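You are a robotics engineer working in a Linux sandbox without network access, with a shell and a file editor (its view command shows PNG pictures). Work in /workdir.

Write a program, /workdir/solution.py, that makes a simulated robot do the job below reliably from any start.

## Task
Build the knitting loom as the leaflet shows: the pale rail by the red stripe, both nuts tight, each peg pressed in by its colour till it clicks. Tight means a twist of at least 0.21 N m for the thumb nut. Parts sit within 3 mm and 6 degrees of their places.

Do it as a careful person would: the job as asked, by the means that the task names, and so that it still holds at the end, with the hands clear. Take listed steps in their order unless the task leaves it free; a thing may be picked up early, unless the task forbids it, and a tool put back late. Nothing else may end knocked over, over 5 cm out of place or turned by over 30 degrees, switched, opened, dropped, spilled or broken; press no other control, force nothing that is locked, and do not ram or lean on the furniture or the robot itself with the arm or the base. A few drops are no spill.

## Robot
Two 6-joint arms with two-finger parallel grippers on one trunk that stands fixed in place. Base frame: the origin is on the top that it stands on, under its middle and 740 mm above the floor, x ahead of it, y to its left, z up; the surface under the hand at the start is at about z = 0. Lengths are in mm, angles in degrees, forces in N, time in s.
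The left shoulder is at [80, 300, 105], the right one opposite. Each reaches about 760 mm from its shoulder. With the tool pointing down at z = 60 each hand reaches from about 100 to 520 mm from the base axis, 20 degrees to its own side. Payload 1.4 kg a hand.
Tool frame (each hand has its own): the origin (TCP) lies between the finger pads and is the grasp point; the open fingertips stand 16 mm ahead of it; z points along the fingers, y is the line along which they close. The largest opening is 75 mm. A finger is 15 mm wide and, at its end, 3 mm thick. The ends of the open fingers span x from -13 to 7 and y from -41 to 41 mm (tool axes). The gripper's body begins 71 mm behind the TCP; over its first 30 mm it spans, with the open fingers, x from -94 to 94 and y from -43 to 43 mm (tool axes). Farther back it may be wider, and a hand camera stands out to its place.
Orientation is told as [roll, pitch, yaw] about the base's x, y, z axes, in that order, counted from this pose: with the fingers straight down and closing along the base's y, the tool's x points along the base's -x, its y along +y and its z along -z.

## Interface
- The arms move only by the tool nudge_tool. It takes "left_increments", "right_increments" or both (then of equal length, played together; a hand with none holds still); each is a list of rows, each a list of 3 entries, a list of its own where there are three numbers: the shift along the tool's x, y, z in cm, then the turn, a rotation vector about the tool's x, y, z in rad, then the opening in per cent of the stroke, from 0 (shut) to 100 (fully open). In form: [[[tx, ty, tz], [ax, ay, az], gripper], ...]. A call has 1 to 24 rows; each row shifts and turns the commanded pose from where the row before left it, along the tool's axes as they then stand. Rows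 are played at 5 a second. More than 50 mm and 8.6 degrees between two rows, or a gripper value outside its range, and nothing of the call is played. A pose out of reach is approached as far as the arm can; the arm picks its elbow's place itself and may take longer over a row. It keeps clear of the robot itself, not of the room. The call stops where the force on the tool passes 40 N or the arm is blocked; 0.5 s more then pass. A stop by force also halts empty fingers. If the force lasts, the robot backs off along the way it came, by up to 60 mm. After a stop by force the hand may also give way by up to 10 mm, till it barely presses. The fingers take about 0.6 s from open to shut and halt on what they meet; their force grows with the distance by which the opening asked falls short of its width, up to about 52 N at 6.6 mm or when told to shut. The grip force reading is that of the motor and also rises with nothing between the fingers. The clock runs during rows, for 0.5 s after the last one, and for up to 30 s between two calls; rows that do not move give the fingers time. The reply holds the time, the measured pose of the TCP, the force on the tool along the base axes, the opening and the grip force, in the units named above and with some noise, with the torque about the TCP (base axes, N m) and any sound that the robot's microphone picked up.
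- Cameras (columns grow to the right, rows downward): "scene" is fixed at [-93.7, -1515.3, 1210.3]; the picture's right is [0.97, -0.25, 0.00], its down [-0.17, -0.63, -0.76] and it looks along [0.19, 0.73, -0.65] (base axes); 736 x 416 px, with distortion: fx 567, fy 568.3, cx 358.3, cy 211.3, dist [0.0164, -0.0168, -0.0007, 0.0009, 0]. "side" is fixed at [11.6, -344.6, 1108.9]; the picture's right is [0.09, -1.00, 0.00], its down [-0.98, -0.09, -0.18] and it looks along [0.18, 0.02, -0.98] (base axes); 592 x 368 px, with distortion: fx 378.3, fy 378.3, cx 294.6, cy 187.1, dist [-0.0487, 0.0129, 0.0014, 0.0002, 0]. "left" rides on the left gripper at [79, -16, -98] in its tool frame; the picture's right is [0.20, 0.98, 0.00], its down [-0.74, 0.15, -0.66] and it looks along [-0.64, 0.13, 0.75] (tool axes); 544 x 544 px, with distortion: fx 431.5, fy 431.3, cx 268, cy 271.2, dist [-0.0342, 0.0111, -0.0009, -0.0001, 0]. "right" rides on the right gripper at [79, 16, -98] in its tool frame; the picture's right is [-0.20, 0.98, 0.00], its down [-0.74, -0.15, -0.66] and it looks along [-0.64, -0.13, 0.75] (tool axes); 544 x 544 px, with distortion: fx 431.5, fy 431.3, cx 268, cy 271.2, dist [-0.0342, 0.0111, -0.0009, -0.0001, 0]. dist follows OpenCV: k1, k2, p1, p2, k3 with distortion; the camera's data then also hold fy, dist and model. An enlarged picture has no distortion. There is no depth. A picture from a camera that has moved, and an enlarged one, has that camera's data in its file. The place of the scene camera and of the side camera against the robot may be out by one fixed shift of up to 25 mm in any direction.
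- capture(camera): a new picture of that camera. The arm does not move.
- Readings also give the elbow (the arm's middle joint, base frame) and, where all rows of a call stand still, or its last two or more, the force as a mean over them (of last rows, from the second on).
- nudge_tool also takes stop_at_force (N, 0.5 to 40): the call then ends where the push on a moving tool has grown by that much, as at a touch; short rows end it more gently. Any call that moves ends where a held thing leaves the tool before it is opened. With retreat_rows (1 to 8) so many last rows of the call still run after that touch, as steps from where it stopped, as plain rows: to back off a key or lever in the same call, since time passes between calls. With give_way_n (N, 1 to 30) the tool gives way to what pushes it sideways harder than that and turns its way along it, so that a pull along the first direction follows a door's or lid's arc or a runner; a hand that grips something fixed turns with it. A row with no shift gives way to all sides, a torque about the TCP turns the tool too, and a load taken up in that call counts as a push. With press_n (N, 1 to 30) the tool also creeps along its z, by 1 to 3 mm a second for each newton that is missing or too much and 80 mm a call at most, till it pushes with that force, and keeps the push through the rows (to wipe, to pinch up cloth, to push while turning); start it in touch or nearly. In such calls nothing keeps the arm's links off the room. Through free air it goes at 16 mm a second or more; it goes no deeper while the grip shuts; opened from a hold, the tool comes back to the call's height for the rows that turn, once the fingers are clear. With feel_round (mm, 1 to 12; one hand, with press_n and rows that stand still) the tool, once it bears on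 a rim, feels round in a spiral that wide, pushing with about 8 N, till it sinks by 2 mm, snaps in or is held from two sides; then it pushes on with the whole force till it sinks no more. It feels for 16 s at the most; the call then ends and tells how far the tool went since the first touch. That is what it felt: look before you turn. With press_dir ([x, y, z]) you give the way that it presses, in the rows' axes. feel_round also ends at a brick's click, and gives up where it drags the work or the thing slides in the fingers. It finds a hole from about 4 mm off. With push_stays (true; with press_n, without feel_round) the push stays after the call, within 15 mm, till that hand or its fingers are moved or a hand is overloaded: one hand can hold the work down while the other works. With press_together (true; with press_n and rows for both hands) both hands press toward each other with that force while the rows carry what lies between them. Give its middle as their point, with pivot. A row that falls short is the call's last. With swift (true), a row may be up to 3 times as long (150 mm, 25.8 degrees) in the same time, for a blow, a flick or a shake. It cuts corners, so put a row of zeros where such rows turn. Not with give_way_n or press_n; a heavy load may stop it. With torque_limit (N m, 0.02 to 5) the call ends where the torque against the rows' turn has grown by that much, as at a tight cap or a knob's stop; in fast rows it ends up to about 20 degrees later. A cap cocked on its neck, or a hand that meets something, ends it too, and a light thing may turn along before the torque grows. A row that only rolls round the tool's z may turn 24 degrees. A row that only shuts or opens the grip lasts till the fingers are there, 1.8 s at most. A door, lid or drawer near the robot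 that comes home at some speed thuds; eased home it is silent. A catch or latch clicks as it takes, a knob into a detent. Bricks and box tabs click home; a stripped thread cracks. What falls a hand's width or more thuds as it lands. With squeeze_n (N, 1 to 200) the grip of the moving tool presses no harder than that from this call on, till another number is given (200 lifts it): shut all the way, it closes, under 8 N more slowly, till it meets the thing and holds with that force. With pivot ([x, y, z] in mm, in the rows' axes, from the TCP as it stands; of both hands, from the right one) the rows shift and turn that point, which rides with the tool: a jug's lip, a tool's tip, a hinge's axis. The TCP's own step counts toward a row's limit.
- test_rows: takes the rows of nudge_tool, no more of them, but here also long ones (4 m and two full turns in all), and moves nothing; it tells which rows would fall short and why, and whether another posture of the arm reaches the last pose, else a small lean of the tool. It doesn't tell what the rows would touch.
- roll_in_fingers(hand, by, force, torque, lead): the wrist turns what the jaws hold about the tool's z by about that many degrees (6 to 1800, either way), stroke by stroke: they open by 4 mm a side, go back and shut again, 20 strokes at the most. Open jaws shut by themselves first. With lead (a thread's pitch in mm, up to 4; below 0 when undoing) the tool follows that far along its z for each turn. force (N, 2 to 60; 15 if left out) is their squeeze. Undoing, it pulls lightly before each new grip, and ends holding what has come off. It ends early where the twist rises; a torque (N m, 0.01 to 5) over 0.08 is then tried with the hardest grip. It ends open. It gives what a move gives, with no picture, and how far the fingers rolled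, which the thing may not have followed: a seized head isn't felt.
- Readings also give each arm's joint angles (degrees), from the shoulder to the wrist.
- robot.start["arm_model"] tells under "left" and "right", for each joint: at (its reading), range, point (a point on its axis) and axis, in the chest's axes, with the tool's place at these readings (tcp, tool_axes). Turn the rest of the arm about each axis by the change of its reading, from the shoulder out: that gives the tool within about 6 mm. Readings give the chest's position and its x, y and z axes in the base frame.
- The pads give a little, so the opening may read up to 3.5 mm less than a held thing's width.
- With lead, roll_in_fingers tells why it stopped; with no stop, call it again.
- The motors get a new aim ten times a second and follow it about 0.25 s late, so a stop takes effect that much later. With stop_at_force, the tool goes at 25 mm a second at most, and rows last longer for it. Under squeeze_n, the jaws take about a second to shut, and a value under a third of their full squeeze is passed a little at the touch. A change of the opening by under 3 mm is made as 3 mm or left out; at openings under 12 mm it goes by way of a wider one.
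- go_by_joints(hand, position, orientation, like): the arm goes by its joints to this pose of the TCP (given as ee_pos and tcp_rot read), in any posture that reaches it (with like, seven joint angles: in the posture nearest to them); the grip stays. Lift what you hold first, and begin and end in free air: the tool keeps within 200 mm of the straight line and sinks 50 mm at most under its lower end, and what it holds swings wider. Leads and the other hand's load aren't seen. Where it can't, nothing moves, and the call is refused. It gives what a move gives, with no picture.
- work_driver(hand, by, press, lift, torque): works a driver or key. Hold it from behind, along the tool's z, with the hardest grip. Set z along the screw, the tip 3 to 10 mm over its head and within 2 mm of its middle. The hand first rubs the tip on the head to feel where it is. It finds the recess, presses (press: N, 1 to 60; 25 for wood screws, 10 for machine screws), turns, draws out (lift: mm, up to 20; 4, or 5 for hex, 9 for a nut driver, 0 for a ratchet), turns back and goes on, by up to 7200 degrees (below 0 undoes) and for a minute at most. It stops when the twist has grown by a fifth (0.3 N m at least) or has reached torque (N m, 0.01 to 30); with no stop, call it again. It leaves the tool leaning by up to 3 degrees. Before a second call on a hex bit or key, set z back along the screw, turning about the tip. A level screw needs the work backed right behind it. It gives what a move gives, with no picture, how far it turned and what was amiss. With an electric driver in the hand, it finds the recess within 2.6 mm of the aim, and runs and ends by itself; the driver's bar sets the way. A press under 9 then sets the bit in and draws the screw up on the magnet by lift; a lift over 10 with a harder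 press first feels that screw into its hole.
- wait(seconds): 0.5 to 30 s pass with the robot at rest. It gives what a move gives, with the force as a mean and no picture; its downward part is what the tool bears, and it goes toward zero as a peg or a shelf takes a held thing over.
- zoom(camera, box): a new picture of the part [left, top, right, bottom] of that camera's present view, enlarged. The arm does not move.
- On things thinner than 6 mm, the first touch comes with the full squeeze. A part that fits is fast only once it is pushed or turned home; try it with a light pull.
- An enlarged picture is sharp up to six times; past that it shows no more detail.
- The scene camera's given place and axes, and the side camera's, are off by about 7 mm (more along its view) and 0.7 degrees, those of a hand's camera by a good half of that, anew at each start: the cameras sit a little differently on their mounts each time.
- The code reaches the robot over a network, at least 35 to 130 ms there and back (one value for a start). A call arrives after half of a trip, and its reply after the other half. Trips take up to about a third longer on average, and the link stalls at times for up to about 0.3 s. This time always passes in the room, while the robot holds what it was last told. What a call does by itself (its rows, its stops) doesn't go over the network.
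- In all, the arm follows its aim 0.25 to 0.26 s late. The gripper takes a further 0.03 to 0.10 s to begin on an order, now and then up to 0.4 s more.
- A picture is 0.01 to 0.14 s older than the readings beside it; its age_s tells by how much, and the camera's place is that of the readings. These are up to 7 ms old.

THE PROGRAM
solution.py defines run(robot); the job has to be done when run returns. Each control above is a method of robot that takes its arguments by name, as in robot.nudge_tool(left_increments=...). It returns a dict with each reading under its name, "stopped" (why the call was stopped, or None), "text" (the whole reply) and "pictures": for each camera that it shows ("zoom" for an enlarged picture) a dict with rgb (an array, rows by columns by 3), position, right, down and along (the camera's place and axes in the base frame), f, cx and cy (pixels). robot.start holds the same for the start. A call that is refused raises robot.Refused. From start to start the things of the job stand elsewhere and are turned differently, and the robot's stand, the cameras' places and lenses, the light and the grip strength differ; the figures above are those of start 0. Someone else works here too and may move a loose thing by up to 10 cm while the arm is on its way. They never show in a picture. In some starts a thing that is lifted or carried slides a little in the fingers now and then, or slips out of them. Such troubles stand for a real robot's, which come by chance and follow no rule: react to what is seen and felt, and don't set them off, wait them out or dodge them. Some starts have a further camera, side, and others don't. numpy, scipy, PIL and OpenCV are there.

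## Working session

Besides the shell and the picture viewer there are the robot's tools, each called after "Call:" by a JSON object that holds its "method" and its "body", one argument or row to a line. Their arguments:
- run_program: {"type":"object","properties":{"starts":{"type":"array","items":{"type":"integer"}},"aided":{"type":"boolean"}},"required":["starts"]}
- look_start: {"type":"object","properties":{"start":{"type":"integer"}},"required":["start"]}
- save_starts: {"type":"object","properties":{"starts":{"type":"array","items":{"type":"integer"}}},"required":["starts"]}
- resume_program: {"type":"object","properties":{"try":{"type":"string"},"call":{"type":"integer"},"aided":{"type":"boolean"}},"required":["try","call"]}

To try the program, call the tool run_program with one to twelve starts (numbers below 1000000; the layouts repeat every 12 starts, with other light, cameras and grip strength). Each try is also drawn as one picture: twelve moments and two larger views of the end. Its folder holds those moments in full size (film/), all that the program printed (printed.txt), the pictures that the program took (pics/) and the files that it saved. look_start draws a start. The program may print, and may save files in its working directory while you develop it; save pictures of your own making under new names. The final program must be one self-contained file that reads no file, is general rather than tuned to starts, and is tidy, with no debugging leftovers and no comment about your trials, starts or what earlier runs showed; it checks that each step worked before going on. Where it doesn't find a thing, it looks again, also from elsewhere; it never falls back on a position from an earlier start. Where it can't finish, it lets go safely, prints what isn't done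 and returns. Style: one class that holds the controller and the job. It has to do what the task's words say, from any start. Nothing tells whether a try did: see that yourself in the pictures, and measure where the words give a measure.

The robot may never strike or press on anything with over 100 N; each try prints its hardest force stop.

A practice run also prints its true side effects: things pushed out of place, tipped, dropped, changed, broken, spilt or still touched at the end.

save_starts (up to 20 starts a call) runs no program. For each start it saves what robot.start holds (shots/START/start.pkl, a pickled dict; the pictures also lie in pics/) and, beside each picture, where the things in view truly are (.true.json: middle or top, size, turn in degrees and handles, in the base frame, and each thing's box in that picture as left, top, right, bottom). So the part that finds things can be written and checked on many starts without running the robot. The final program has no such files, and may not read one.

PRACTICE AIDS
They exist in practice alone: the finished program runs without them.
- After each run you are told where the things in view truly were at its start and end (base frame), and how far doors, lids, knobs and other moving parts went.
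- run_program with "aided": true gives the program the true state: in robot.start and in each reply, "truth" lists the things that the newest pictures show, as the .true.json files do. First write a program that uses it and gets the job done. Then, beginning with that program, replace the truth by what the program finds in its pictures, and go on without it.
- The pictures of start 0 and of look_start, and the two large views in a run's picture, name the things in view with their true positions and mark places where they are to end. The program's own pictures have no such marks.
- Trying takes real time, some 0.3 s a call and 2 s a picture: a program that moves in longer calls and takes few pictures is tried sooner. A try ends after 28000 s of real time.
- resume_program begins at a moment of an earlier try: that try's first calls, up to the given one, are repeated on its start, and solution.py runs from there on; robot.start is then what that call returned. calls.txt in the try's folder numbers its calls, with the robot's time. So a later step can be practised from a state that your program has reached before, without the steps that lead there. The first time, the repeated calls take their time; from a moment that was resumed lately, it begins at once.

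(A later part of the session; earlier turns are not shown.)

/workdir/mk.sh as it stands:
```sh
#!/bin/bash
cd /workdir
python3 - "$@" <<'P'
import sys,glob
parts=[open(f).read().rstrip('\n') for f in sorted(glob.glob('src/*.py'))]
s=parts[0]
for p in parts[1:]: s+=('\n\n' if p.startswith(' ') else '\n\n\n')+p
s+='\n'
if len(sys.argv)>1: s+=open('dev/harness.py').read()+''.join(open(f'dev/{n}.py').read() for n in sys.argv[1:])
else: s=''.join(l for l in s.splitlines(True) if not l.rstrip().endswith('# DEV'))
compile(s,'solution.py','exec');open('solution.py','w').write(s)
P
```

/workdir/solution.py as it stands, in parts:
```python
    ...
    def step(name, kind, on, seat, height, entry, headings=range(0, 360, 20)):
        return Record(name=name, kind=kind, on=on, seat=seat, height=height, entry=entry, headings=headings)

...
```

View /workdir/v/a.png

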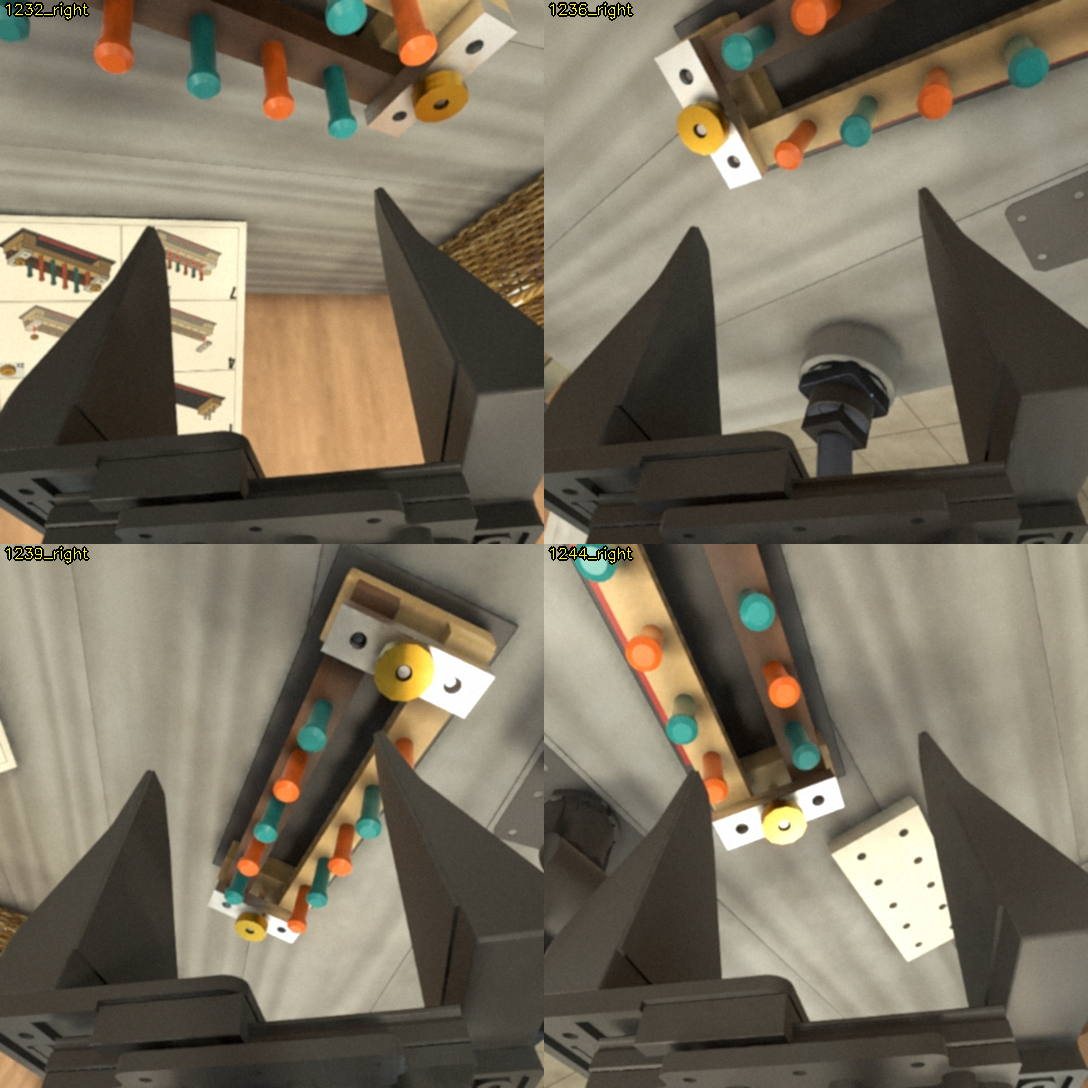

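```bash
cd /workdir && grep -n "trouble" src/*.py && python3 - <<'P'
import sys
sys.path.insert(0,'/workdir/dev'); from ed import sub
sub('c_est','self.lead, self.trouble, self.mishaps, self.searches = np.zeros(6), None, 0, 0','self.lead, self.mishaps, self.searches = np.zeros(6), 0, 0')
sub('f_job',
'''                troubled, self.trouble = True, trouble
''','''                print(f"Setback: {trouble}")
                troubled = True
''',
'''print(f"Not done: {', '.join(undone)}. The last trouble: {self.trouble}." if undone else "The loom is built.")''',
'''print(f"Not done: {', '.join(undone)}." if undone else "The loom is built.")''',
'''            if nut.fast:
                break
''','''            if nut.fast:
                print(f"The {step.name} is tight at {twists[-1]:.2f} N m.")
                break
''')
P
./mk.sh && diff final_036.keep solution.py; md5sum solution.py
```

```text
src/c_est.py:35:        self.lead, self.trouble, self.mishaps, self.searches = np.zeros(6), None, 0, 0
src/f_job.py:367:        troubled = False
src/f_job.py:369:            if achieved() and not troubled:
src/f_job.py:373:                (self.recover if troubled else action)()
src/f_job.py:374:                troubled = False
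src/f_job.py:375:            except (RuntimeError, ValueError, LookupError, self.robot.Refused) as trouble:
src/f_job.py:376:                note('TROUBLE', trouble)  # DEV
src/f_job.py:377:                troubled, self.trouble = True, trouble
src/f_job.py:395:        print(f"Not done: {', '.join(undone)}. The last trouble: {self.trouble}." if undone else "The loom is built.")
993c993
<         self.lead, self.trouble, self.mishaps, self.searches = np.zeros(6), None, 0, 0
---
>         self.lead, self.mishaps, self.searches = np.zeros(6), 0, 0
1821a1822
>                 print(f"The {step.name} is tight at {twists[-1]:.2f} N m.")
1903c1904,1905
<                 troubled, self.trouble = True, trouble
---
>                 print(f"Setback: {trouble}")
>                 troubled = True
1920c1922
<         print(f"Not done: {', '.join(undone)}. The last trouble: {self.trouble}." if undone else "The loom is built.")
---
>         print(f"Not done: {', '.join(undone)}." if undone else "The loom is built.")
8d371218529e12963762cf1ed6fb6208  solution.py
```

Call:
{"method": "run_program", "body": {
  "starts": [222,223,224,225,226,227,228,229,230,231,232,233],
  "aided": false
}}

```text
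start 222: the program ran to its end; ended at 1619 s after 1211 calls; force stops 0; side effects: none; picture: runs/039_start222/film.png
truly, at the start (base frame, mm): knitting loom stand middle [268.0, -250.0, 41.0], turned -94.0 degrees; pale rail middle [384.0, -166.0, 11.0], turned -86.0 degrees; dark rail middle [461.0, -297.0, 11.0], turned -88.0 degrees; clamp bar middle [279.0, -21.0, 7.0], turned -169.0 degrees; clamp bar middle [131.0, -123.0, 7.0], turned 13.0 degrees; orange loom peg middle [102.0, -454.0, 7.0], turned -142.0 degrees; teal loom peg middle [386.0, -486.0, 7.0], turned 88.0 degrees; orange loom peg middle [196.0, -484.0, 7.0], turned -167.0 degrees; teal loom peg middle [288.0, -592.0, 34.0], turned 90.0 degrees; orange loom peg middle [181.0, -683.0, 7.0], turned -121.0 degrees; teal loom peg middle [160.0, -520.0, 7.0], turned 95.0 degrees; orange loom peg middle [387.0, -375.0, 7.0], turned 108.0 degrees; teal loom peg middle [355.0, -743.0, 7.0], turned -73.0 degrees; orange loom peg middle [380.0, -589.0, 7.0], turned -63.0 degrees; teal loom peg middle [83.0, -592.0, 7.0], turned -65.0 degrees; thumb nut middle [130.0, 27.0, 8.0], turned 127.0 degrees
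truly, at the end (base frame, mm): knitting loom stand middle [268.0, -250.0, 41.0], turned -94.0 degrees; pale rail middle [240.0, -248.0, 45.0], turned -94.0 degrees; dark rail middle [295.0, -252.0, 45.0], turned 86.0 degrees; clamp bar middle [259.0, -380.0, 63.0], turned 86.0 degrees; clamp bar middle [276.0, -121.0, 63.0], turned -94.0 degrees; orange loom peg middle [298.0, -212.0, 72.0], turned -151.0 degrees; teal loom peg middle [301.0, -172.0, 73.0], turned -164.0 degrees; orange loom peg middle [234.0, -328.0, 72.0], turned 153.0 degrees; teal loom peg middle [290.0, -332.0, 72.0], turned 167.0 degrees; orange loom peg middle [240.0, -248.0, 72.0], turned 171.0 degrees; teal loom peg middle [295.0, -252.0, 72.0], turned -174.0 degrees; orange loom peg middle [293.0, -292.0, 73.0], turned 177.0 degrees; teal loom peg middle [242.0, -208.0, 72.0], turned 176.0 degrees; orange loom peg middle [245.0, -169.0, 72.0], turned -131.0 degrees; teal loom peg middle [237.0, -288.0, 73.0], turned -168.0 degrees; thumb nut middle [276.0, -120.0, 77.0], turned 52.0 degrees
Setback: a pale part has moved
The left thumb nut is tight at 0.38 N m.
The right thumb nut is tight at 0.27 N m.
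The loom is built.

start 223: the program ran to its end; ended at 1717 s after 1409 calls; force stops 0; side effects: none; picture: runs/039_start223/film.png
truly, at the start (base frame, mm): knitting loom stand middle [261.0, -265.0, 41.0], turned -87.0 degrees; pale rail middle [379.0, -235.0, 11.0], turned -90.0 degrees; dark rail middle [435.0, -232.0, 11.0], turned -86.0 degrees; clamp bar middle [429.0, -15.0, 7.0], turned 158.0 degrees; clamp bar middle [185.0, -42.0, 7.0], turned -75.0 degrees; orange loom peg middle [243.0, -466.0, 34.0], turned 90.0 degrees; teal loom peg middle [347.0, -523.0, 7.0], turned -46.0 degrees; orange loom peg middle [68.0, -472.0, 7.0], turned -87.0 degrees; teal loom peg middle [431.0, -510.0, 7.0], turned 172.0 degrees; orange loom peg middle [203.0, -707.0, 7.0], turned -130.0 degrees; teal loom peg middle [243.0, -550.0, 34.0], turned 90.0 degrees; orange loom peg middle [387.0, -453.0, 7.0], turned 169.0 degrees; teal loom peg middle [283.0, -726.0, 7.0], turned 93.0 degrees; orange loom peg middle [371.0, -607.0, 7.0], turned -67.0 degrees; teal loom peg middle [192.0, -558.0, 7.0], turned 83.0 degrees; thumb nut middle [270.0, 52.0, 8.0], turned -119.0 degrees
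truly, at the end (base frame, mm): knitting loom stand middle [261.0, -266.0, 41.0], turned -87.0 degrees; pale rail middle [233.0, -267.0, 45.0], turned -87.0 degrees; dark rail middle [289.0, -265.0, 45.0], turned -87.0 degrees; clamp bar middle [267.0, -395.0, 63.0], turned 93.0 degrees; clamp bar middle [254.0, -135.0, 63.0], turned -87.0 degrees; orange loom peg middle [291.0, -305.0, 73.0], turned 155.0 degrees; teal loom peg middle [285.0, -185.0, 72.0], turned -137.0 degrees; orange loom peg middle [287.0, -225.0, 72.0], turned 153.0 degrees; teal loom peg middle [231.0, -227.0, 73.0], turned -170.0 degrees; orange loom peg middle [237.0, -347.0, 73.0], turned 167.0 degrees; teal loom peg middle [292.0, -345.0, 73.0], turned 153.0 degrees; orange loom peg middle [229.0, -187.0, 73.0], turned -171.0 degrees; teal loom peg middle [235.0, -307.0, 73.0], turned 146.0 degrees; orange loom peg middle [233.0, -267.0, 72.0], turned 170.0 degrees; teal loom peg middle [289.0, -265.0, 72.0], turned -166.0 degrees; thumb nut middle [255.0, -136.0, 77.0], turned -41.0 degrees
The left thumb nut is tight at 0.31 N m.
The right thumb nut is tight at 0.43 N m.
The loom is built.

start 224: the program ran to its end; ended at 1642 s after 1276 calls; force stops 0; side effects: none; picture: runs/039_start224/film.png
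truly, at the start (base frame, mm): knitting loom stand middle [280.0, -200.0, 41.0], turned -90.0 degrees; pale rail middle [411.0, -224.0, 11.0], turned -93.0 degrees; dark rail middle [479.0, -90.0, 11.0], turned 94.0 degrees; clamp bar middle [390.0, 52.0, 7.0], turned -69.0 degrees; clamp bar middle [266.0, 15.0, 7.0], turned -123.0 degrees; orange loom peg middle [156.0, -274.0, 7.0], turned -158.0 degrees; teal loom peg middle [473.0, -434.0, 7.0], turned -103.0 degrees; orange loom peg middle [243.0, -458.0, 34.0], turned 90.0 degrees; teal loom peg middle [405.0, -533.0, 7.0], turned 13.0 degrees; orange loom peg middle [164.0, -502.0, 7.0], turned -151.0 degrees; teal loom peg middle [243.0, -500.0, 34.0], turned 90.0 degrees; orange loom peg middle [430.0, -410.0, 7.0], turned 81.0 degrees; teal loom peg middle [176.0, -675.0, 7.0], turned -115.0 degrees; orange loom peg middle [288.0, -500.0, 34.0], turned 90.0 degrees; teal loom peg middle [243.0, -542.0, 34.0], turned 90.0 degrees; thumb nut middle [163.0, 126.0, 8.0], turned 163.0 degrees
truly, at the end (base frame, mm): knitting loom stand middle [280.0, -200.0, 41.0], turned -90.0 degrees; pale rail middle [251.0, -201.0, 45.0], turned -90.0 degrees; dark rail middle [307.0, -200.0, 45.0], turned -90.0 degrees; clamp bar middle [279.0, -330.0, 63.0], turned -90.0 degrees; clamp bar middle [280.0, -70.0, 63.0], turned 90.0 degrees; orange loom peg middle [251.0, -281.0, 73.0], turned -162.0 degrees; teal loom peg middle [307.0, -280.0, 73.0], turned 180.0 degrees; orange loom peg middle [307.0, -160.0, 73.0], turned 171.0 degrees; teal loom peg middle [251.0, -160.0, 72.0], turned -143.0 degrees; orange loom peg middle [251.0, -120.0, 72.0], turned -140.0 degrees; teal loom peg middle [307.0, -120.0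, 73.0], turned -150.0 degrees; orange loom peg middle [251.0, -200.0, 73.0], turned -140.0 degrees; teal loom peg middle [251.0, -241.0, 72.0], turned -178.0 degrees; orange loom peg middle [307.0, -240.0, 72.0], turned 170.0 degrees; teal loom peg middle [307.0, -200.0, 73.0], turned -172.0 degrees; thumb nut middle [280.0, -70.0, 77.0], turned -120.0 degrees
Setback: a pale part has moved
The left thumb nut is tight at 0.41 N m.
The right thumb nut is tight at 0.39 N m.
The loom is built.

start 225: the program ran to its end; ended at 1481 s after 1136 calls; force stops 0; side effects: none; picture: runs/039_start225/film.png
truly, at the start (base frame, mm): knitting loom stand middle [267.0, -253.0, 41.0], turned -85.0 degrees; pale rail middle [381.0, -242.0, 11.0], turned -92.0 degrees; dark rail middle [444.0, -226.0, 11.0], turned -90.0 degrees; clamp bar middle [378.0, 6.0, 7.0], turned -42.0 degrees; clamp bar middle [248.0, -14.0, 7.0], turned -121.0 degrees; orange loom peg middle [150.0, -338.0, 7.0], turned 103.0 degrees; teal loom peg middle [414.0, -454.0, 7.0], turned 100.0 degrees; orange loom peg middle [243.0, -508.0, 34.0], turned 90.0 degrees; teal loom peg middle [322.0, -604.0, 7.0], turned 154.0 degrees; orange loom peg middle [123.0, -699.0, 7.0], turned -76.0 degrees; teal loom peg middle [243.0, -550.0, 34.0], turned 90.0 degrees; orange loom peg middle [363.0, -489.0, 7.0], turned 116.0 degrees; teal loom peg middle [344.0, -725.0, 7.0], turned -108.0 degrees; orange loom peg middle [350.0, -563.0, 7.0], turned 156.0 degrees; teal loom peg middle [90.0, -500.0, 7.0], turned 160.0 degrees; thumb nut middle [121.0, 47.0, 8.0], turned 126.0 degrees
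truly, at the end (base frame, mm): knitting loom stand middle [267.0, -253.0, 41.0], turned -85.0 degrees; pale rail middle [239.0, -256.0, 45.0], turned -84.0 degrees; dark rail middle [295.0, -250.0, 45.0], turned 95.0 degrees; clamp bar middle [279.0, -381.0, 63.0], turned -84.0 degrees; clamp bar middle [254.0, -124.0, 63.0], turned -85.0 degrees; orange loom peg middle [231.0, -176.0, 73.0], turned -133.0 degrees; teal loom peg middle [295.0, -250.0, 72.0], turned -157.0 degrees; orange loom peg middle [291.0, -211.0, 73.0], turned -164.0 degrees; teal loom peg middle [235.0, -216.0, 73.0], turned -149.0 degrees; orange loom peg middle [299.0, -290.0, 73.0], turned 172.0 degrees; teal loom peg middle [288.0, -171.0, 72.0], turned -164.0 degrees; orange loom peg middle [247.0, -335.0, 72.0], turned 170.0 degrees; teal loom peg middle [243.0, -296.0, 72.0], turned -152.0 degrees; orange loom peg middle [239.0, -256.0, 73.0], turned -162.0 degrees; teal loom peg middle [302.0, -330.0, 73.0], turned -173.0 degrees; thumb nut middle [255.0, -123.0, 77.0], turned 146.0 degrees
The left thumb nut is tight at 0.37 N m.
The right thumb nut is tight at 0.41 N m.
The loom is built.

start 226: the program ran to its end; ended at 1609 s after 1212 calls; force stops 18, the hardest at 63 N; side effects: kb peg5 on the floor; kb peg8 on the floor; knit spares was pushed out of place; knit wool3 was pushed out of place; kb peg4 is still touched; picture: runs/039_start226/film.png
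truly, at the start (base frame, mm): knitting loom stand middle [280.0, -150.0, 41.0], turned -90.0 degrees; pale rail middle [403.0, -155.0, 11.0], turned -88.0 degrees; dark rail middle [478.0, -195.0, 11.0], turned 84.0 degrees; clamp bar middle [119.0, -127.0, 7.0], turned 99.0 degrees; clamp bar middle [352.0, 89.0, 7.0], turned -68.0 degrees; orange loom peg middle [171.0, -350.0, 7.0], turned 85.0 degrees; teal loom peg middle [323.0, -396.0, 7.0], turned 93.0 degrees; orange loom peg middle [243.0, -408.0, 34.0], turned 90.0 degrees; teal loom peg middle [364.0, -526.0, 7.0], turned 53.0 degrees; orange loom peg middle [187.0, -521.0, 7.0], turned -148.0 degrees; teal loom peg middle [243.0, -450.0, 34.0], turned 90.0 degrees; orange loom peg middle [393.0, -345.0, 7.0], turned 67.0 degrees; teal loom peg middle [352.0, -604.0, 7.0], turned -114.0 degrees; orange loom peg middle [430.0, -437.0, 7.0], turned 153.0 degrees; teal loom peg middle [243.0, -492.0, 34.0], turned 90.0 degrees; thumb nut middle [163.0, 180.0, 8.0], turned 153.0 degrees
truly, at the end (base frame, mm): knitting loom stand middle [236.0, -131.0, 41.0], turned -109.0 degrees; pale rail middle [209.0, -122.0, 45.0], turned -109.0 degrees; dark rail middle [262.0, -140.0, 45.0], turned 71.0 degrees; clamp bar middle [278.0, -8.0, 63.0], turned 71.0 degrees; clamp bar middle [193.0, -254.0, 63.0], turned -109.0 degrees; orange loom peg middle [109.0, -203.0, 7.0], turned 147.0 degrees; teal loom peg middle [103.0, -322.0, 7.0], turned 180.0 degrees; orange loom peg middle [249.0, -178.0, 72.0], turned 150.0 degrees; teal loom peg middle [371.0, -389.0, 145.0], turned 112.0 degrees; orange loom peg middle [-241.0, -451.0, -733.0], turned 135.0 degrees; teal loom peg middle [262.0, -140.0, 73.0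], turned 153.0 degrees; orange loom peg middle [119.0, -323.0, 7.0], turned -176.0 degrees; teal loom peg middle [338.0, -1177.0, -733.0], turned -175.0 degrees; orange loom peg middle [275.0, -103.0, 73.0], turned -174.0 degrees; teal loom peg middle [236.0, -216.0, 72.0], turned 172.0 degrees; thumb nut middle [278.0, -8.0, 77.0], turned -163.0 degrees
and): the force on the tool passed its limit at 52 N (the readings are from after the stop); the commanded pose is now the measured one
Setback: stopped in row 5 (right hand): the force on the tool passed its limit at 55 N (the readings are from after the stop); the commanded pose is now the measured one
Setback: stopped in row 4 (right hand): the force on the tool passed its limit at 49 N (the readings are from after the stop); the commanded pose is now the measured one
Setback: stopped in row 4 (right hand): the force on the tool passed its limit at 48 N (the readings are from after the stop); the commanded pose is now the measured one
Setback: stopped in row 4 (right hand): the force on the tool passed its limit at 46 N (the readings are from after the stop); the commanded pose is now the measured one
Setback: stopped in row 6 (right hand): the force on the tool passed its limit at 50 N (the readings are from after the stop); the commanded pose is now the measured one
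Setback: stopped in row 8 (right hand): the force on the tool passed its limit at 54 N (the readings are from after the stop); the commanded pose is now the measured one
Setback: stopped in row 4 (right hand): the force on the tool passed its limit at 40 N (the readings are from after the stop); the commanded pose is now the measured one
Setback: stopped in row 4 (right hand): the force on the tool passed its limit at 53 N (the readings are from after the stop); the commanded pose is now the measured one
Setback: stopped in row 3 (right hand): the force on the tool passed its limit at 40 N (the readings are from after the stop); the commanded pose is now the measured one
Setback: stopped in row 3 (right hand): the force on the tool passed its limit at 40 N (the readings are from after the stop); the commanded pose is now the measured one
Setback: stopped in row 3 (right hand): the force on the tool passed its limit at 47 N (the readings are from after the stop); the commanded pose is now the measured one
Setback: stopped in row 4 (right hand): the force on the tool passed its limit at 59 N (the readings are from after the stop); the commanded pose is now the measured one
Setback: stopped in row 4 (right hand): the force on the tool passed its limit at 63 N (the readings are from after the stop); the commanded pose is now the measured one
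Not done: peg 5 of the dark rail, peg 1 of the pale rail, peg 2 of the pale rail, peg 3 of the pale rail, peg 4 of the pale rail, peg 5 of the pale rail.

start 227: the program ran to its end; ended at 1601 s after 1231 calls; force stops 0; side effects: none; picture: runs/039_start227/film.png
truly, at the start (base frame, mm): knitting loom stand middle [280.0, -150.0, 41.0], turned -90.0 degrees; pale rail middle [408.0, -187.0, 11.0], turned -88.0 degrees; dark rail middle [473.0, -135.0, 11.0], turned 93.0 degrees; clamp bar middle [169.0, 82.0, 7.0], turned -165.0 degrees; clamp bar middle [346.0, 85.0, 7.0], turned 86.0 degrees; orange loom peg middle [132.0, -185.0, 7.0], turned 85.0 degrees; teal loom peg middle [411.0, -403.0, 7.0], turned 83.0 degrees; orange loom peg middle [158.0, -372.0, 7.0], turned -4.0 degrees; teal loom peg middle [288.0, -492.0, 34.0], turned 90.0 degrees; orange loom peg middle [262.0, -596.0, 7.0], turned -85.0 degrees; teal loom peg middle [87.0, -422.0, 7.0], turned 162.0 degrees; orange loom peg middle [344.0, -336.0, 7.0], turned 138.0 degrees; teal loom peg middle [422.0, -508.0, 7.0], turned -89.0 degrees; orange loom peg middle [288.0, -450.0, 34.0], turned 90.0 degrees; teal loom peg middle [96.0, -499.0, 7.0], turned -90.0 degrees; thumb nut middle [64.0, 140.0, 8.0], turned -83.0 degrees
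truly, at the end (base frame, mm): knitting loom stand middle [280.0, -150.0, 41.0], turned -90.0 degrees; pale rail middle [251.0, -151.0, 45.0], turned -90.0 degrees; dark rail middle [308.0, -150.0, 45.0], turned 90.0 degrees; clamp bar middle [280.0, -21.0, 63.0], turned 90.0 degrees; clamp bar middle [279.0, -279.0, 63.0], turned 90.0 degrees; orange loom peg middle [252.0, -71.0, 73.0], turned -47.0 degrees; teal loom peg middle [308.0, -70.0, 73.0], turned -138.0 degrees; orange loom peg middle [251.0, -231.0, 72.0], turned -179.0 degrees; teal loom peg middle [307.0, -230.0, 73.0], turned 171.0 degrees; orange loom peg middle [252.0, -150.0, 75.0], turned -135.0 degrees; teal loom peg middle [308.0, -150.0, 72.0], turned -151.0 degrees; teal loom peg middle [252.0, -190.0, 73.0], turned -166.0 degrees; teal loom peg middle [252.0, -110.0, 73.0], turned 148.0 degrees; thumb nut middle [280.0, -20.0, 77.0], turned 36.0 degrees; thumb nut middle [280.0, -280.0, 77.0], turned -29.0 degrees; peg holder middle [265.0, -450.0, 9.0], turned -90.0 degrees
The left thumb nut is tight at 0.37 N m.
The right thumb nut is tight at 0.39 N m.
The loom is built.

start 228: the program ran to its end; ended at 1425 s after 1083 calls; force stops 0; side effects: none; picture: runs/039_start228/film.png
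truly, at the start (base frame, mm): knitting loom stand middle [275.0, -252.0, 41.0], turned -93.0 degrees; pale rail middle [386.0, -237.0, 11.0], turned -91.0 degrees; dark rail middle [469.0, -269.0, 11.0], turned -85.0 degrees; clamp bar middle [167.0, -125.0, 7.0], turned -14.0 degrees; clamp bar middle [462.0, -21.0, 7.0], turned -128.0 degrees; orange loom peg middle [243.0, -466.0, 34.0], turned 90.0 degrees; teal loom peg middle [358.0, -522.0, 7.0], turned 126.0 degrees; orange loom peg middle [243.0, -508.0, 34.0], turned 90.0 degrees; teal loom peg middle [383.0, -604.0, 7.0], turned 90.0 degrees; orange loom peg middle [177.0, -615.0, 7.0], turned -78.0 degrees; teal loom peg middle [89.0, -442.0, 7.0], turned -14.0 degrees; orange loom peg middle [386.0, -459.0, 7.0], turned -137.0 degrees; teal loom peg middle [288.0, -634.0, 34.0], turned 90.0 degrees; orange loom peg middle [288.0, -550.0, 34.0], turned 90.0 degrees; teal loom peg middle [243.0, -592.0, 34.0], turned 90.0 degrees; thumb nut middle [62.0, 85.0, 8.0], turned 148.0 degrees
truly, at the end (base frame, mm): knitting loom stand middle [275.0, -252.0, 41.0], turned -93.0 degrees; pale rail middle [246.0, -251.0, 45.0], turned -93.0 degrees; dark rail middle [302.0, -254.0, 45.0], turned 87.0 degrees; clamp bar middle [281.0, -122.0, 63.0], turned -93.0 degrees; clamp bar middle [267.0, -381.0, 63.0], turned -93.0 degrees; orange loom peg middle [300.0, -294.0, 73.0], turned 168.0 degrees; teal loom peg middle [306.0, -174.0, 73.0], turned -154.0 degrees; orange loom peg middle [304.0, -214.0, 73.0], turned -172.0 degrees; teal loom peg middle [245.0, -291.0, 72.0], turned 159.0 degrees; orange loom peg middle [243.0, -331.0, 72.0], turned 173.0 degrees; teal loom peg middle [248.0, -211.0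, 73.0], turned -164.0 degrees; orange loom peg middle [246.0, -251.0, 72.0], turned -149.0 degrees; teal loom peg middle [298.0, -334.0, 72.0], turned 166.0 degrees; orange loom peg middle [250.0, -171.0, 72.0], turned -153.0 degrees; teal loom peg middle [302.0, -254.0, 73.0], turned -174.0 degrees; thumb nut middle [268.0, -382.0, 77.0], turned 100.0 degrees
The left thumb nut is tight at 0.40 N m.
The right thumb nut is tight at 0.41 N m.
The loom is built.

start 229: the program ran to its end; ended at 1447 s after 1204 calls; force stops 0; side effects: none; picture: runs/039_start229/film.png
truly, at the start (base frame, mm): knitting loom stand middle [243.0, -218.0, 41.0], turned -102.0 degrees; pale rail middle [412.0, -198.0, 11.0], turned -89.0 degrees; dark rail middle [466.0, -298.0, 11.0], turned 88.0 degrees; clamp bar middle [85.0, -39.0, 7.0], turned -2.0 degrees; clamp bar middle [261.0, 16.0, 7.0], turned 84.0 degrees; orange loom peg middle [324.0, -420.0, 7.0], turned -180.0 degrees; teal loom peg middle [386.0, -513.0, 7.0], turned 4.0 degrees; orange loom peg middle [243.0, -508.0, 34.0], turned 90.0 degrees; teal loom peg middle [433.0, -566.0, 7.0], turned -81.0 degrees; orange loom peg middle [112.0, -631.0, 7.0], turned -77.0 degrees; teal loom peg middle [243.0, -550.0, 34.0], turned 90.0 degrees; orange loom peg middle [327.0, -476.0, 7.0], turned 84.0 degrees; teal loom peg middle [366.0, -576.0, 7.0], turned -65.0 degrees; orange loom peg middle [288.0, -550.0, 34.0], turned 90.0 degrees; teal loom peg middle [243.0, -592.0, 34.0], turned 90.0 degrees; thumb nut middle [249.0, 236.0, 8.0], turned 77.0 degrees
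truly, at the end (base frame, mm): knitting loom stand middle [242.0, -218.0, 41.0], turned -102.0 degrees; pale rail middle [214.0, -213.0, 45.0], turned -102.0 degrees; dark rail middle [269.0, -224.0, 45.0], turned 78.0 degrees; clamp bar middle [215.0, -345.0, 63.0], turned -102.0 degrees; clamp bar middle [269.0, -90.0, 63.0], turned 78.0 degrees; orange loom peg middle [198.0, -291.0, 73.0], turned -177.0 degrees; teal loom peg middle [253.0, -302.0, 73.0], turned -150.0 degrees; orange loom peg middle [278.0, -185.0, 73.0], turned 178.0 degrees; teal loom peg middle [223.0, -173.0, 72.0], turned -107.0 degrees; orange loom peg middle [214.0, -213.0, 72.0], turned -146.0 degrees; teal loom peg middle [286.0, -146.0, 72.0], turned -162.0 degrees; orange loom peg middle [231.0, -134.0, 72.0], turned -126.0 degrees; teal loom peg middle [206.0, -252.0, 73.0], turned -129.0 degrees; orange loom peg middle [261.0, -263.0, 72.0], turned 159.0 degrees; thumb nut middle [215.0, -345.0, 77.0], turned 143.0 degrees; thumb nut middle [270.0, -91.0, 77.0], turned -40.0 degrees
The left thumb nut is tight at 0.37 N m.
Setback: stopped in row 7 (right hand): the held thing left the tool; the commanded pose is now the measured one
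Setback: a nut part has moved
The right thumb nut is tight at 0.41 N m.
The loom is built.

start 230: the program ran to its end; ended at 1395 s after 1059 calls; force stops 0; side effects: none; picture: runs/039_start230/film.png
truly, at the start (base frame, mm): knitting loom stand middle [280.0, -250.0, 41.0], turned -90.0 degrees; pale rail middle [380.0, -236.0, 11.0], turned -94.0 degrees; dark rail middle [441.0, -377.0, 11.0], turned -89.0 degrees; clamp bar middle [349.0, 47.0, 7.0], turned -11.0 degrees; clamp bar middle [141.0, -136.0, 7.0], turned -122.0 degrees; orange loom peg middle [146.0, -444.0, 7.0], turned 9.0 degrees; teal loom peg middle [288.0, -508.0, 34.0], turned 90.0 degrees; orange loom peg middle [243.0, -508.0, 34.0], turned 90.0 degrees; teal loom peg middle [288.0, -592.0, 34.0], turned 90.0 degrees; orange loom peg middle [131.0, -643.0, 7.0], turned -46.0 degrees; teal loom peg middle [95.0, -503.0, 7.0], turned -103.0 degrees; orange loom peg middle [338.0, -479.0, 7.0], turned -139.0 degrees; teal loom peg middle [288.0, -634.0, 34.0], turned 90.0 degrees; orange loom peg middle [288.0, -550.0, 34.0], turned 90.0 degrees; teal loom peg middle [186.0, -547.0, 7.0], turned 85.0 degrees; thumb nut middle [285.0, 22.0, 8.0], turned -54.0 degrees
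truly, at the end (base frame, mm): knitting loom stand middle [280.0, -250.0, 41.0], turned -90.0 degrees; pale rail middle [252.0, -251.0, 45.0], turned -90.0 degrees; dark rail middle [308.0, -250.0, 45.0], turned -90.0 degrees; clamp bar middle [280.0, -381.0, 63.0], turned -90.0 degrees; clamp bar middle [279.0, -120.0, 63.0], turned 90.0 degrees; orange loom peg middle [252.0, -331.0, 73.0], turned 170.0 degrees; teal loom peg middle [308.0, -330.0, 72.0], turned 151.0 degrees; orange loom peg middle [307.0, -210.0, 73.0], turned -169.0 degrees; teal loom peg middle [308.0, -250.0, 73.0], turned -171.0 degrees; orange loom peg middle [252.0, -170.0, 73.0], turned -105.0 degrees; teal loom peg middle [252.0, -210.0, 73.0], turned -159.0 degrees; orange loom peg middle [252.0, -251.0, 72.0], turned -179.0 degrees; teal loom peg middle [307.0, -170.0, 73.0], turned -169.0 degrees; orange loom peg middle [308.0, -290.0, 72.0], turned 168.0 degrees; teal loom peg middle [252.0, -291.0, 72.0], turned -166.0 degrees; thumb nut middle [280.0, -120.0, 77.0], turned 3.0 degrees
Setback: a dark part has moved
The left thumb nut is tight at 0.35 N m.
The right thumb nut is tight at 0.35 N m.
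The loom is built.

start 231: the program ran to its end; ended at 1410 s after 1086 calls; force stops 0; side effects: none; picture: runs/039_start231/film.png
truly, at the start (base frame, mm): knitting loom stand middle [265.0, -253.0, 41.0], turned -89.0 degrees; pale rail middle [379.0, -322.0, 11.0], turned -92.0 degrees; dark rail middle [468.0, -142.0, 11.0], turned -95.0 degrees; clamp bar middle [401.0, -12.0, 7.0], turned 176.0 degrees; clamp bar middle [140.0, -76.0, 7.0], turned 57.0 degrees; orange loom peg middle [165.0, -389.0, 7.0], turned 78.0 degrees; teal loom peg middle [288.0, -508.0, 34.0], turned 90.0 degrees; orange loom peg middle [70.0, -432.0, 7.0], turned -34.0 degrees; teal loom peg middle [385.0, -538.0, 7.0], turned 30.0 degrees; orange loom peg middle [133.0, -735.0, 7.0], turned -95.0 degrees; teal loom peg middle [152.0, -530.0, 7.0], turned 131.0 degrees; orange loom peg middle [288.0, -466.0, 34.0], turned 90.0 degrees; teal loom peg middle [431.0, -602.0, 7.0], turned 127.0 degrees; orange loom peg middle [288.0, -550.0, 34.0], turned 90.0 degrees; teal loom peg middle [243.0, -592.0, 34.0], turned 90.0 degrees; thumb nut middle [244.0, 74.0, 8.0], turned 126.0 degrees
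truly, at the end (base frame, mm): knitting loom stand middle [266.0, -252.0, 41.0], turned -89.0 degrees; pale rail middle [237.0, -253.0, 45.0], turned 91.0 degrees; dark rail middle [293.0, -253.0, 45.0], turned -89.0 degrees; clamp bar middle [267.0, -383.0, 63.0], turned 91.0 degrees; clamp bar middle [263.0, -123.0, 63.0], turned -89.0 degrees; orange loom peg middle [236.0, -173.0, 73.0], turned -146.0 degrees; teal loom peg middle [293.0, -173.0, 72.0], turned 173.0 degrees; orange loom peg middle [238.0, -333.0, 72.0], turned 38.0 degrees; teal loom peg middle [237.0, -213.0, 73.0], turned -139.0 degrees; orange loom peg middle [237.0, -253.0, 73.0], turned -159.0 degrees; teal loom peg middle [294.0, -333.0, 72.0], turned 175.0 degrees; orange loom peg middle [293.0, -213.0, 73.0], turned 171.0 degrees; teal loom peg middle [238.0, -294.0, 73.0], turned 147.0 degrees; orange loom peg middle [294.0, -293.0, 72.0], turned 152.0 degrees; teal loom peg middle [293.0, -253.0, 73.0], turned -169.0 degrees; thumb nut middle [267.0, -382.0, 77.0], turned 77.0 degrees
The left thumb nut is tight at 0.34 N m.
The right thumb nut is tight at 0.39 N m.
Setback: a orange part has moved
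The loom is built.

start 232: the program ran to its end; ended at 1555 s after 1410 calls; force stops 0; side effects: none; picture: runs/039_start232/film.png
truly, at the start (base frame, mm): knitting loom stand middle [280.0, -235.0, 41.0], turned -91.0 degrees; pale rail middle [390.0, -250.0, 11.0], turned -90.0 degrees; dark rail middle [446.0, -237.0, 11.0], turned -93.0 degrees; clamp bar middle [283.0, 21.0, 7.0], turned -72.0 degrees; clamp bar middle [111.0, -102.0, 7.0], turned 21.0 degrees; orange loom peg middle [131.0, -389.0, 7.0], turned 178.0 degrees; teal loom peg middle [420.0, -463.0, 7.0], turned -57.0 degrees; orange loom peg middle [149.0, -479.0, 7.0], turned 164.0 degrees; teal loom peg middle [282.0, -577.0, 34.0], turned 89.0 degrees; orange loom peg middle [130.0, -711.0, 7.0], turned 164.0 degrees; teal loom peg middle [238.0, -534.0, 34.0], turned 89.0 degrees; orange loom peg middle [337.0, -437.0, 7.0], turned -89.0 degrees; teal loom peg middle [339.0, -696.0, 7.0], turned -159.0 degrees; orange loom peg middle [283.0, -535.0, 34.0], turned 89.0 degrees; teal loom peg middle [155.0, -609.0, 7.0], turned 83.0 degrees; thumb nut middle [149.0, 85.0, 8.0], turned -37.0 degrees
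truly, at the end (base frame, mm): knitting loom stand middle [280.0, -235.0, 41.0], turned -91.0 degrees; pale rail middle [252.0, -235.0, 45.0], turned -91.0 degrees; dark rail middle [308.0, -235.0, 45.0], turned -91.0 degrees; clamp bar middle [282.0, -106.0, 63.0], turned -91.0 degrees; clamp bar middle [277.0, -364.0, 63.0], turned -91.0 degrees; orange loom peg middle [254.0, -155.0, 72.0], turned -121.0 degrees; teal loom peg middle [251.0, -275.0, 73.0], turned -145.0 degrees; orange loom peg middle [250.0, -315.0, 72.0], turned -161.0 degrees; teal loom peg middle [308.0, -235.0, 73.0], turned 171.0 degrees; orange loom peg middle [252.0, -235.0, 72.0], turned 175.0 degrees; teal loom peg middle [306.0, -315.0, 72.0], turned 148.0 degrees; orange loom peg middle [309.0, -195.0, 72.0], turned -34.0 degrees; teal loom peg middle [253.0, -195.0, 72.0], turned -125.0 degrees; orange loom peg middle [307.0, -275.0, 72.0], turned 168.0 degrees; teal loom peg middle [309.0, -155.0, 72.0], turned -147.0 degrees; thumb nut middle [283.0, -105.0, 77.0], turned 2.0 degrees
The left thumb nut is tight at 0.37 N m.
The right thumb nut is tight at 0.44 N m.
The loom is built.

start 233: the program ran to its end; ended at 1398 s after 1097 calls; force stops 0; side effects: none; picture: runs/039_start233/film.png
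truly, at the start (base frame, mm): knitting loom stand middle [271.0, -258.0, 41.0], turned -90.0 degrees; pale rail middle [381.0, -245.0, 11.0], turned -93.0 degrees; dark rail middle [453.0, -258.0, 11.0], turned 99.0 degrees; clamp bar middle [476.0, -2.0, 7.0], turned -67.0 degrees; clamp bar middle [216.0, -27.0, 7.0], turned -102.0 degrees; orange loom peg middle [243.0, -466.0, 34.0], turned 90.0 degrees; teal loom peg middle [345.0, -521.0, 7.0], turned 53.0 degrees; orange loom peg middle [80.0, -502.0, 7.0], turned -90.0 degrees; teal loom peg middle [288.0, -592.0, 34.0], turned 90.0 degrees; orange loom peg middle [169.0, -702.0, 7.0], turned 161.0 degrees; teal loom peg middle [143.0, -524.0, 7.0], turned 69.0 degrees; orange loom peg middle [402.0, -437.0, 7.0], turned 171.0 degrees; teal loom peg middle [301.0, -696.0, 7.0], turned 173.0 degrees; orange loom peg middle [288.0, -550.0, 34.0], turned 90.0 degrees; teal loom peg middle [163.0, -577.0, 7.0], turned 142.0 degrees; thumb nut middle [306.0, 103.0, 8.0], turned 128.0 degrees
truly, at the end (base frame, mm): knitting loom stand middle [271.0, -258.0, 41.0], turned -90.0 degrees; pale rail middle [242.0, -258.0, 45.0], turned -90.0 degrees; dark rail middle [298.0, -258.0, 45.0], turned -90.0 degrees; clamp bar middle [271.0, -387.0, 63.0], turned -90.0 degrees; clamp bar middle [270.0, -128.0, 63.0], turned -90.0 degrees; orange loom peg middle [298.0, -218.0, 73.0], turned 170.0 degrees; teal loom peg middle [242.0, -298.0, 73.0], turned 180.0 degrees; orange loom peg middle [242.0, -178.0, 73.0], turned -155.0 degrees; teal loom peg middle [298.0, -178.0, 73.0], turned -170.0 degrees; orange loom peg middle [242.0, -258.0, 72.0], turned -163.0 degrees; teal loom peg middle [299.0, -338.0,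 73.0], turned 179.0 degrees; orange loom peg middle [243.0, -338.0, 73.0], turned 177.0 degrees; teal loom peg middle [242.0, -218.0, 72.0], turned -143.0 degrees; orange loom peg middle [299.0, -298.0, 72.0], turned 170.0 degrees; teal loom peg middle [298.0, -258.0, 73.0], turned -165.0 degrees; thumb nut middle [271.0, -388.0, 77.0], turned -179.0 degrees
Setback: a bar part has moved
The left thumb nut is tight at 0.39 N m.
The right thumb nut is tight at 0.34 N m.
The loom is built.
```

```bash
cd /workdir && ls -d runs/039* | wc -l; mkdir -p keep39; for d in runs/039_*; do n=${d##*start}; mkdir -p keep39/$n; python3 - $d keep39/$n <<'P'
import sys,glob,cv2,os
d,o=sys.argv[1:]
for f in glob.glob(d+'/pics/*.png'):
    cv2.imwrite(o+'/'+os.path.basename(f)[:-4]+'.jpg',cv2.imread(f),[1,80])
P
done; du -sh keep39; ls keep39/222 | wc -l; md5sum solution.py
```

```text
12
73M	keep39
222
8d371218529e12963762cf1ed6fb6208  solution.py
```

```bash
cd /workdir; cut -c1-150 runs/039_start226/printed.txt; ls runs/039_start226/pics | wc -l; ls keep39/226 | tail -90 | tr '\n' ' '
```

```text
The left thumb nut is tight at 0.33 N m.
The right thumb nut is tight at 0.40 N m.
Setback: a orange part has moved
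Setback: stopped in row 5 (right hand): the force on the tool passed its limit at 59 N (the readings are from after the stop); the commanded pose is n
Setback: stopped in row 3 (right hand): the held thing left the tool; the commanded pose is now the measured one
Setback: stopped in row 11 (right hand): the force on the tool passed its limit at 52 N (the readings are from after the stop); the commanded pose is 
Setback: stopped in row 3 (right hand): the held thing left the tool; the commanded pose is now the measured one
Setback: stopped in row 22 (right hand): the force on the tool passed its limit at 47 N (the readings are from after the stop); the commanded pose is 
Setback: stopped in row 4 (right hand): the force on the tool passed its limit at 49 N (the readings are from after the stop); the commanded pose is n
Setback: stopped in row 2 (right hand): the held thing left the tool; the commanded pose is now the measured one
Setback: a teal part has moved
Setback: stopped in row 15 (right hand): the force on the tool passed its limit at 52 N (the readings are from after the stop); the commanded pose is 
Setback: stopped in row 5 (right hand): the force on the tool passed its limit at 55 N (the readings are from after the stop); the commanded pose is n
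Setback: stopped in row 4 (right hand): the force on the tool passed its limit at 49 N (the readings are from after the stop); the commanded pose is n
Setback: stopped in row 4 (right hand): the force on the tool passed its limit at 48 N (the readings are from after the stop); the commanded pose is n
Setback: stopped in row 4 (right hand): the force on the tool passed its limit at 46 N (the readings are from after the stop); the commanded pose is n
Setback: stopped in row 6 (right hand): the force on the tool passed its limit at 50 N (the readings are from after the stop); the commanded pose is n
Setback: stopped in row 8 (right hand): the force on the tool passed its limit at 54 N (the readings are from after the stop); the commanded pose is n
Setback: stopped in row 4 (right hand): the force on the tool passed its limit at 40 N (the readings are from after the stop); the commanded pose is n
Setback: stopped in row 4 (right hand): the force on the tool passed its limit at 53 N (the readings are from after the stop); the commanded pose is n
Setback: stopped in row 3 (right hand): the force on the tool passed its limit at 40 N (the readings are from after the stop); the commanded pose is n
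Setback: stopped in row 3 (right hand): the force on the tool passed its limit at 40 N (the readings are from after the stop); the commanded pose is n
Setback: stopped in row 3 (right hand): the force on the tool passed its limit at 47 N (the readings are from after the stop); the commanded pose is n
Setback: stopped in row 4 (right hand): the force on the tool passed its limit at 59 N (the readings are from after the stop); the commanded pose is n
Setback: stopped in row 4 (right hand): the force on the tool passed its limit at 63 N (the readings are from after the stop); the commanded pose is n
Not done: peg 5 of the dark rail, peg 1 of the pale rail, peg 2 of the pale rail, peg 3 of the pale rail, peg 4 of the pale rail, peg 5 of the pale ra
334
292_zoom.jpg 308_right.jpg 323_right.jpg 324_zoom.jpg 328_right.jpg 334_right.jpg 346_right.jpg 362_right.jpg 363_zoom.jpg 367_right.jpg 373_right.jpg 376_right.jpg 379_right.jpg 380_zoom.jpg 390_zoom.jpg 397_zoom.jpg 405_zoom.jpg 412_zoom.jpg 418_zoom.jpg 425_zoom.jpg 432_zoom.jpg 439_zoom.jpg 445_zoom.jpg 468_zoom.jpg 484_right.jpg 499_right.jpg 500_zoom.jpg 509_right.jpg 516_right.jpg 530_right.jpg 544_right.jpg 545_zoom.jpg 549_right.jpg 556_right.jpg 559_right.jpg 563_right.jpg 564_zoom.jpg 573_right.jpg 574_zoom.jpg 588_zoom.jpg 594_zoom.jpg 601_zoom.jpg 607_zoom.jpg 614_zoom.jpg 620_zoom.jpg 626_zoom.jpg 632_zoom.jpg 638_zoom.jpg 664_right.jpg 679_right.jpg 680_zoom.jpg 685_right.jpg 692_right.jpg 695_right.jpg 699_right.jpg 700_zoom.jpg 718_right.jpg 732_right.jpg 733_zoom.jpg 738_right.jpg 744_right.jpg 747_right.jpg 751_right.jpg 752_zoom.jpg 770_right.jpg 784_right.jpg 785_zoom.jpg 789_right.jpg 795_right.jpg 798_right.jpg 801_right.jpg 802_zoom.jpg 823_right.jpg 837_right.jpg 838_zoom.jpg 843_right.jpg 844_zoom.jpg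 848_right.jpg 867_right.jpg 868_zoom.jpg 873_right.jpg 879_right.jpg 882_right.jpg 892_right.jpg 894_right.jpg 897_right.jpg 898_zoom.jpg 920_right.jpg 955_right.jpg 956_zoom.jpg 
```

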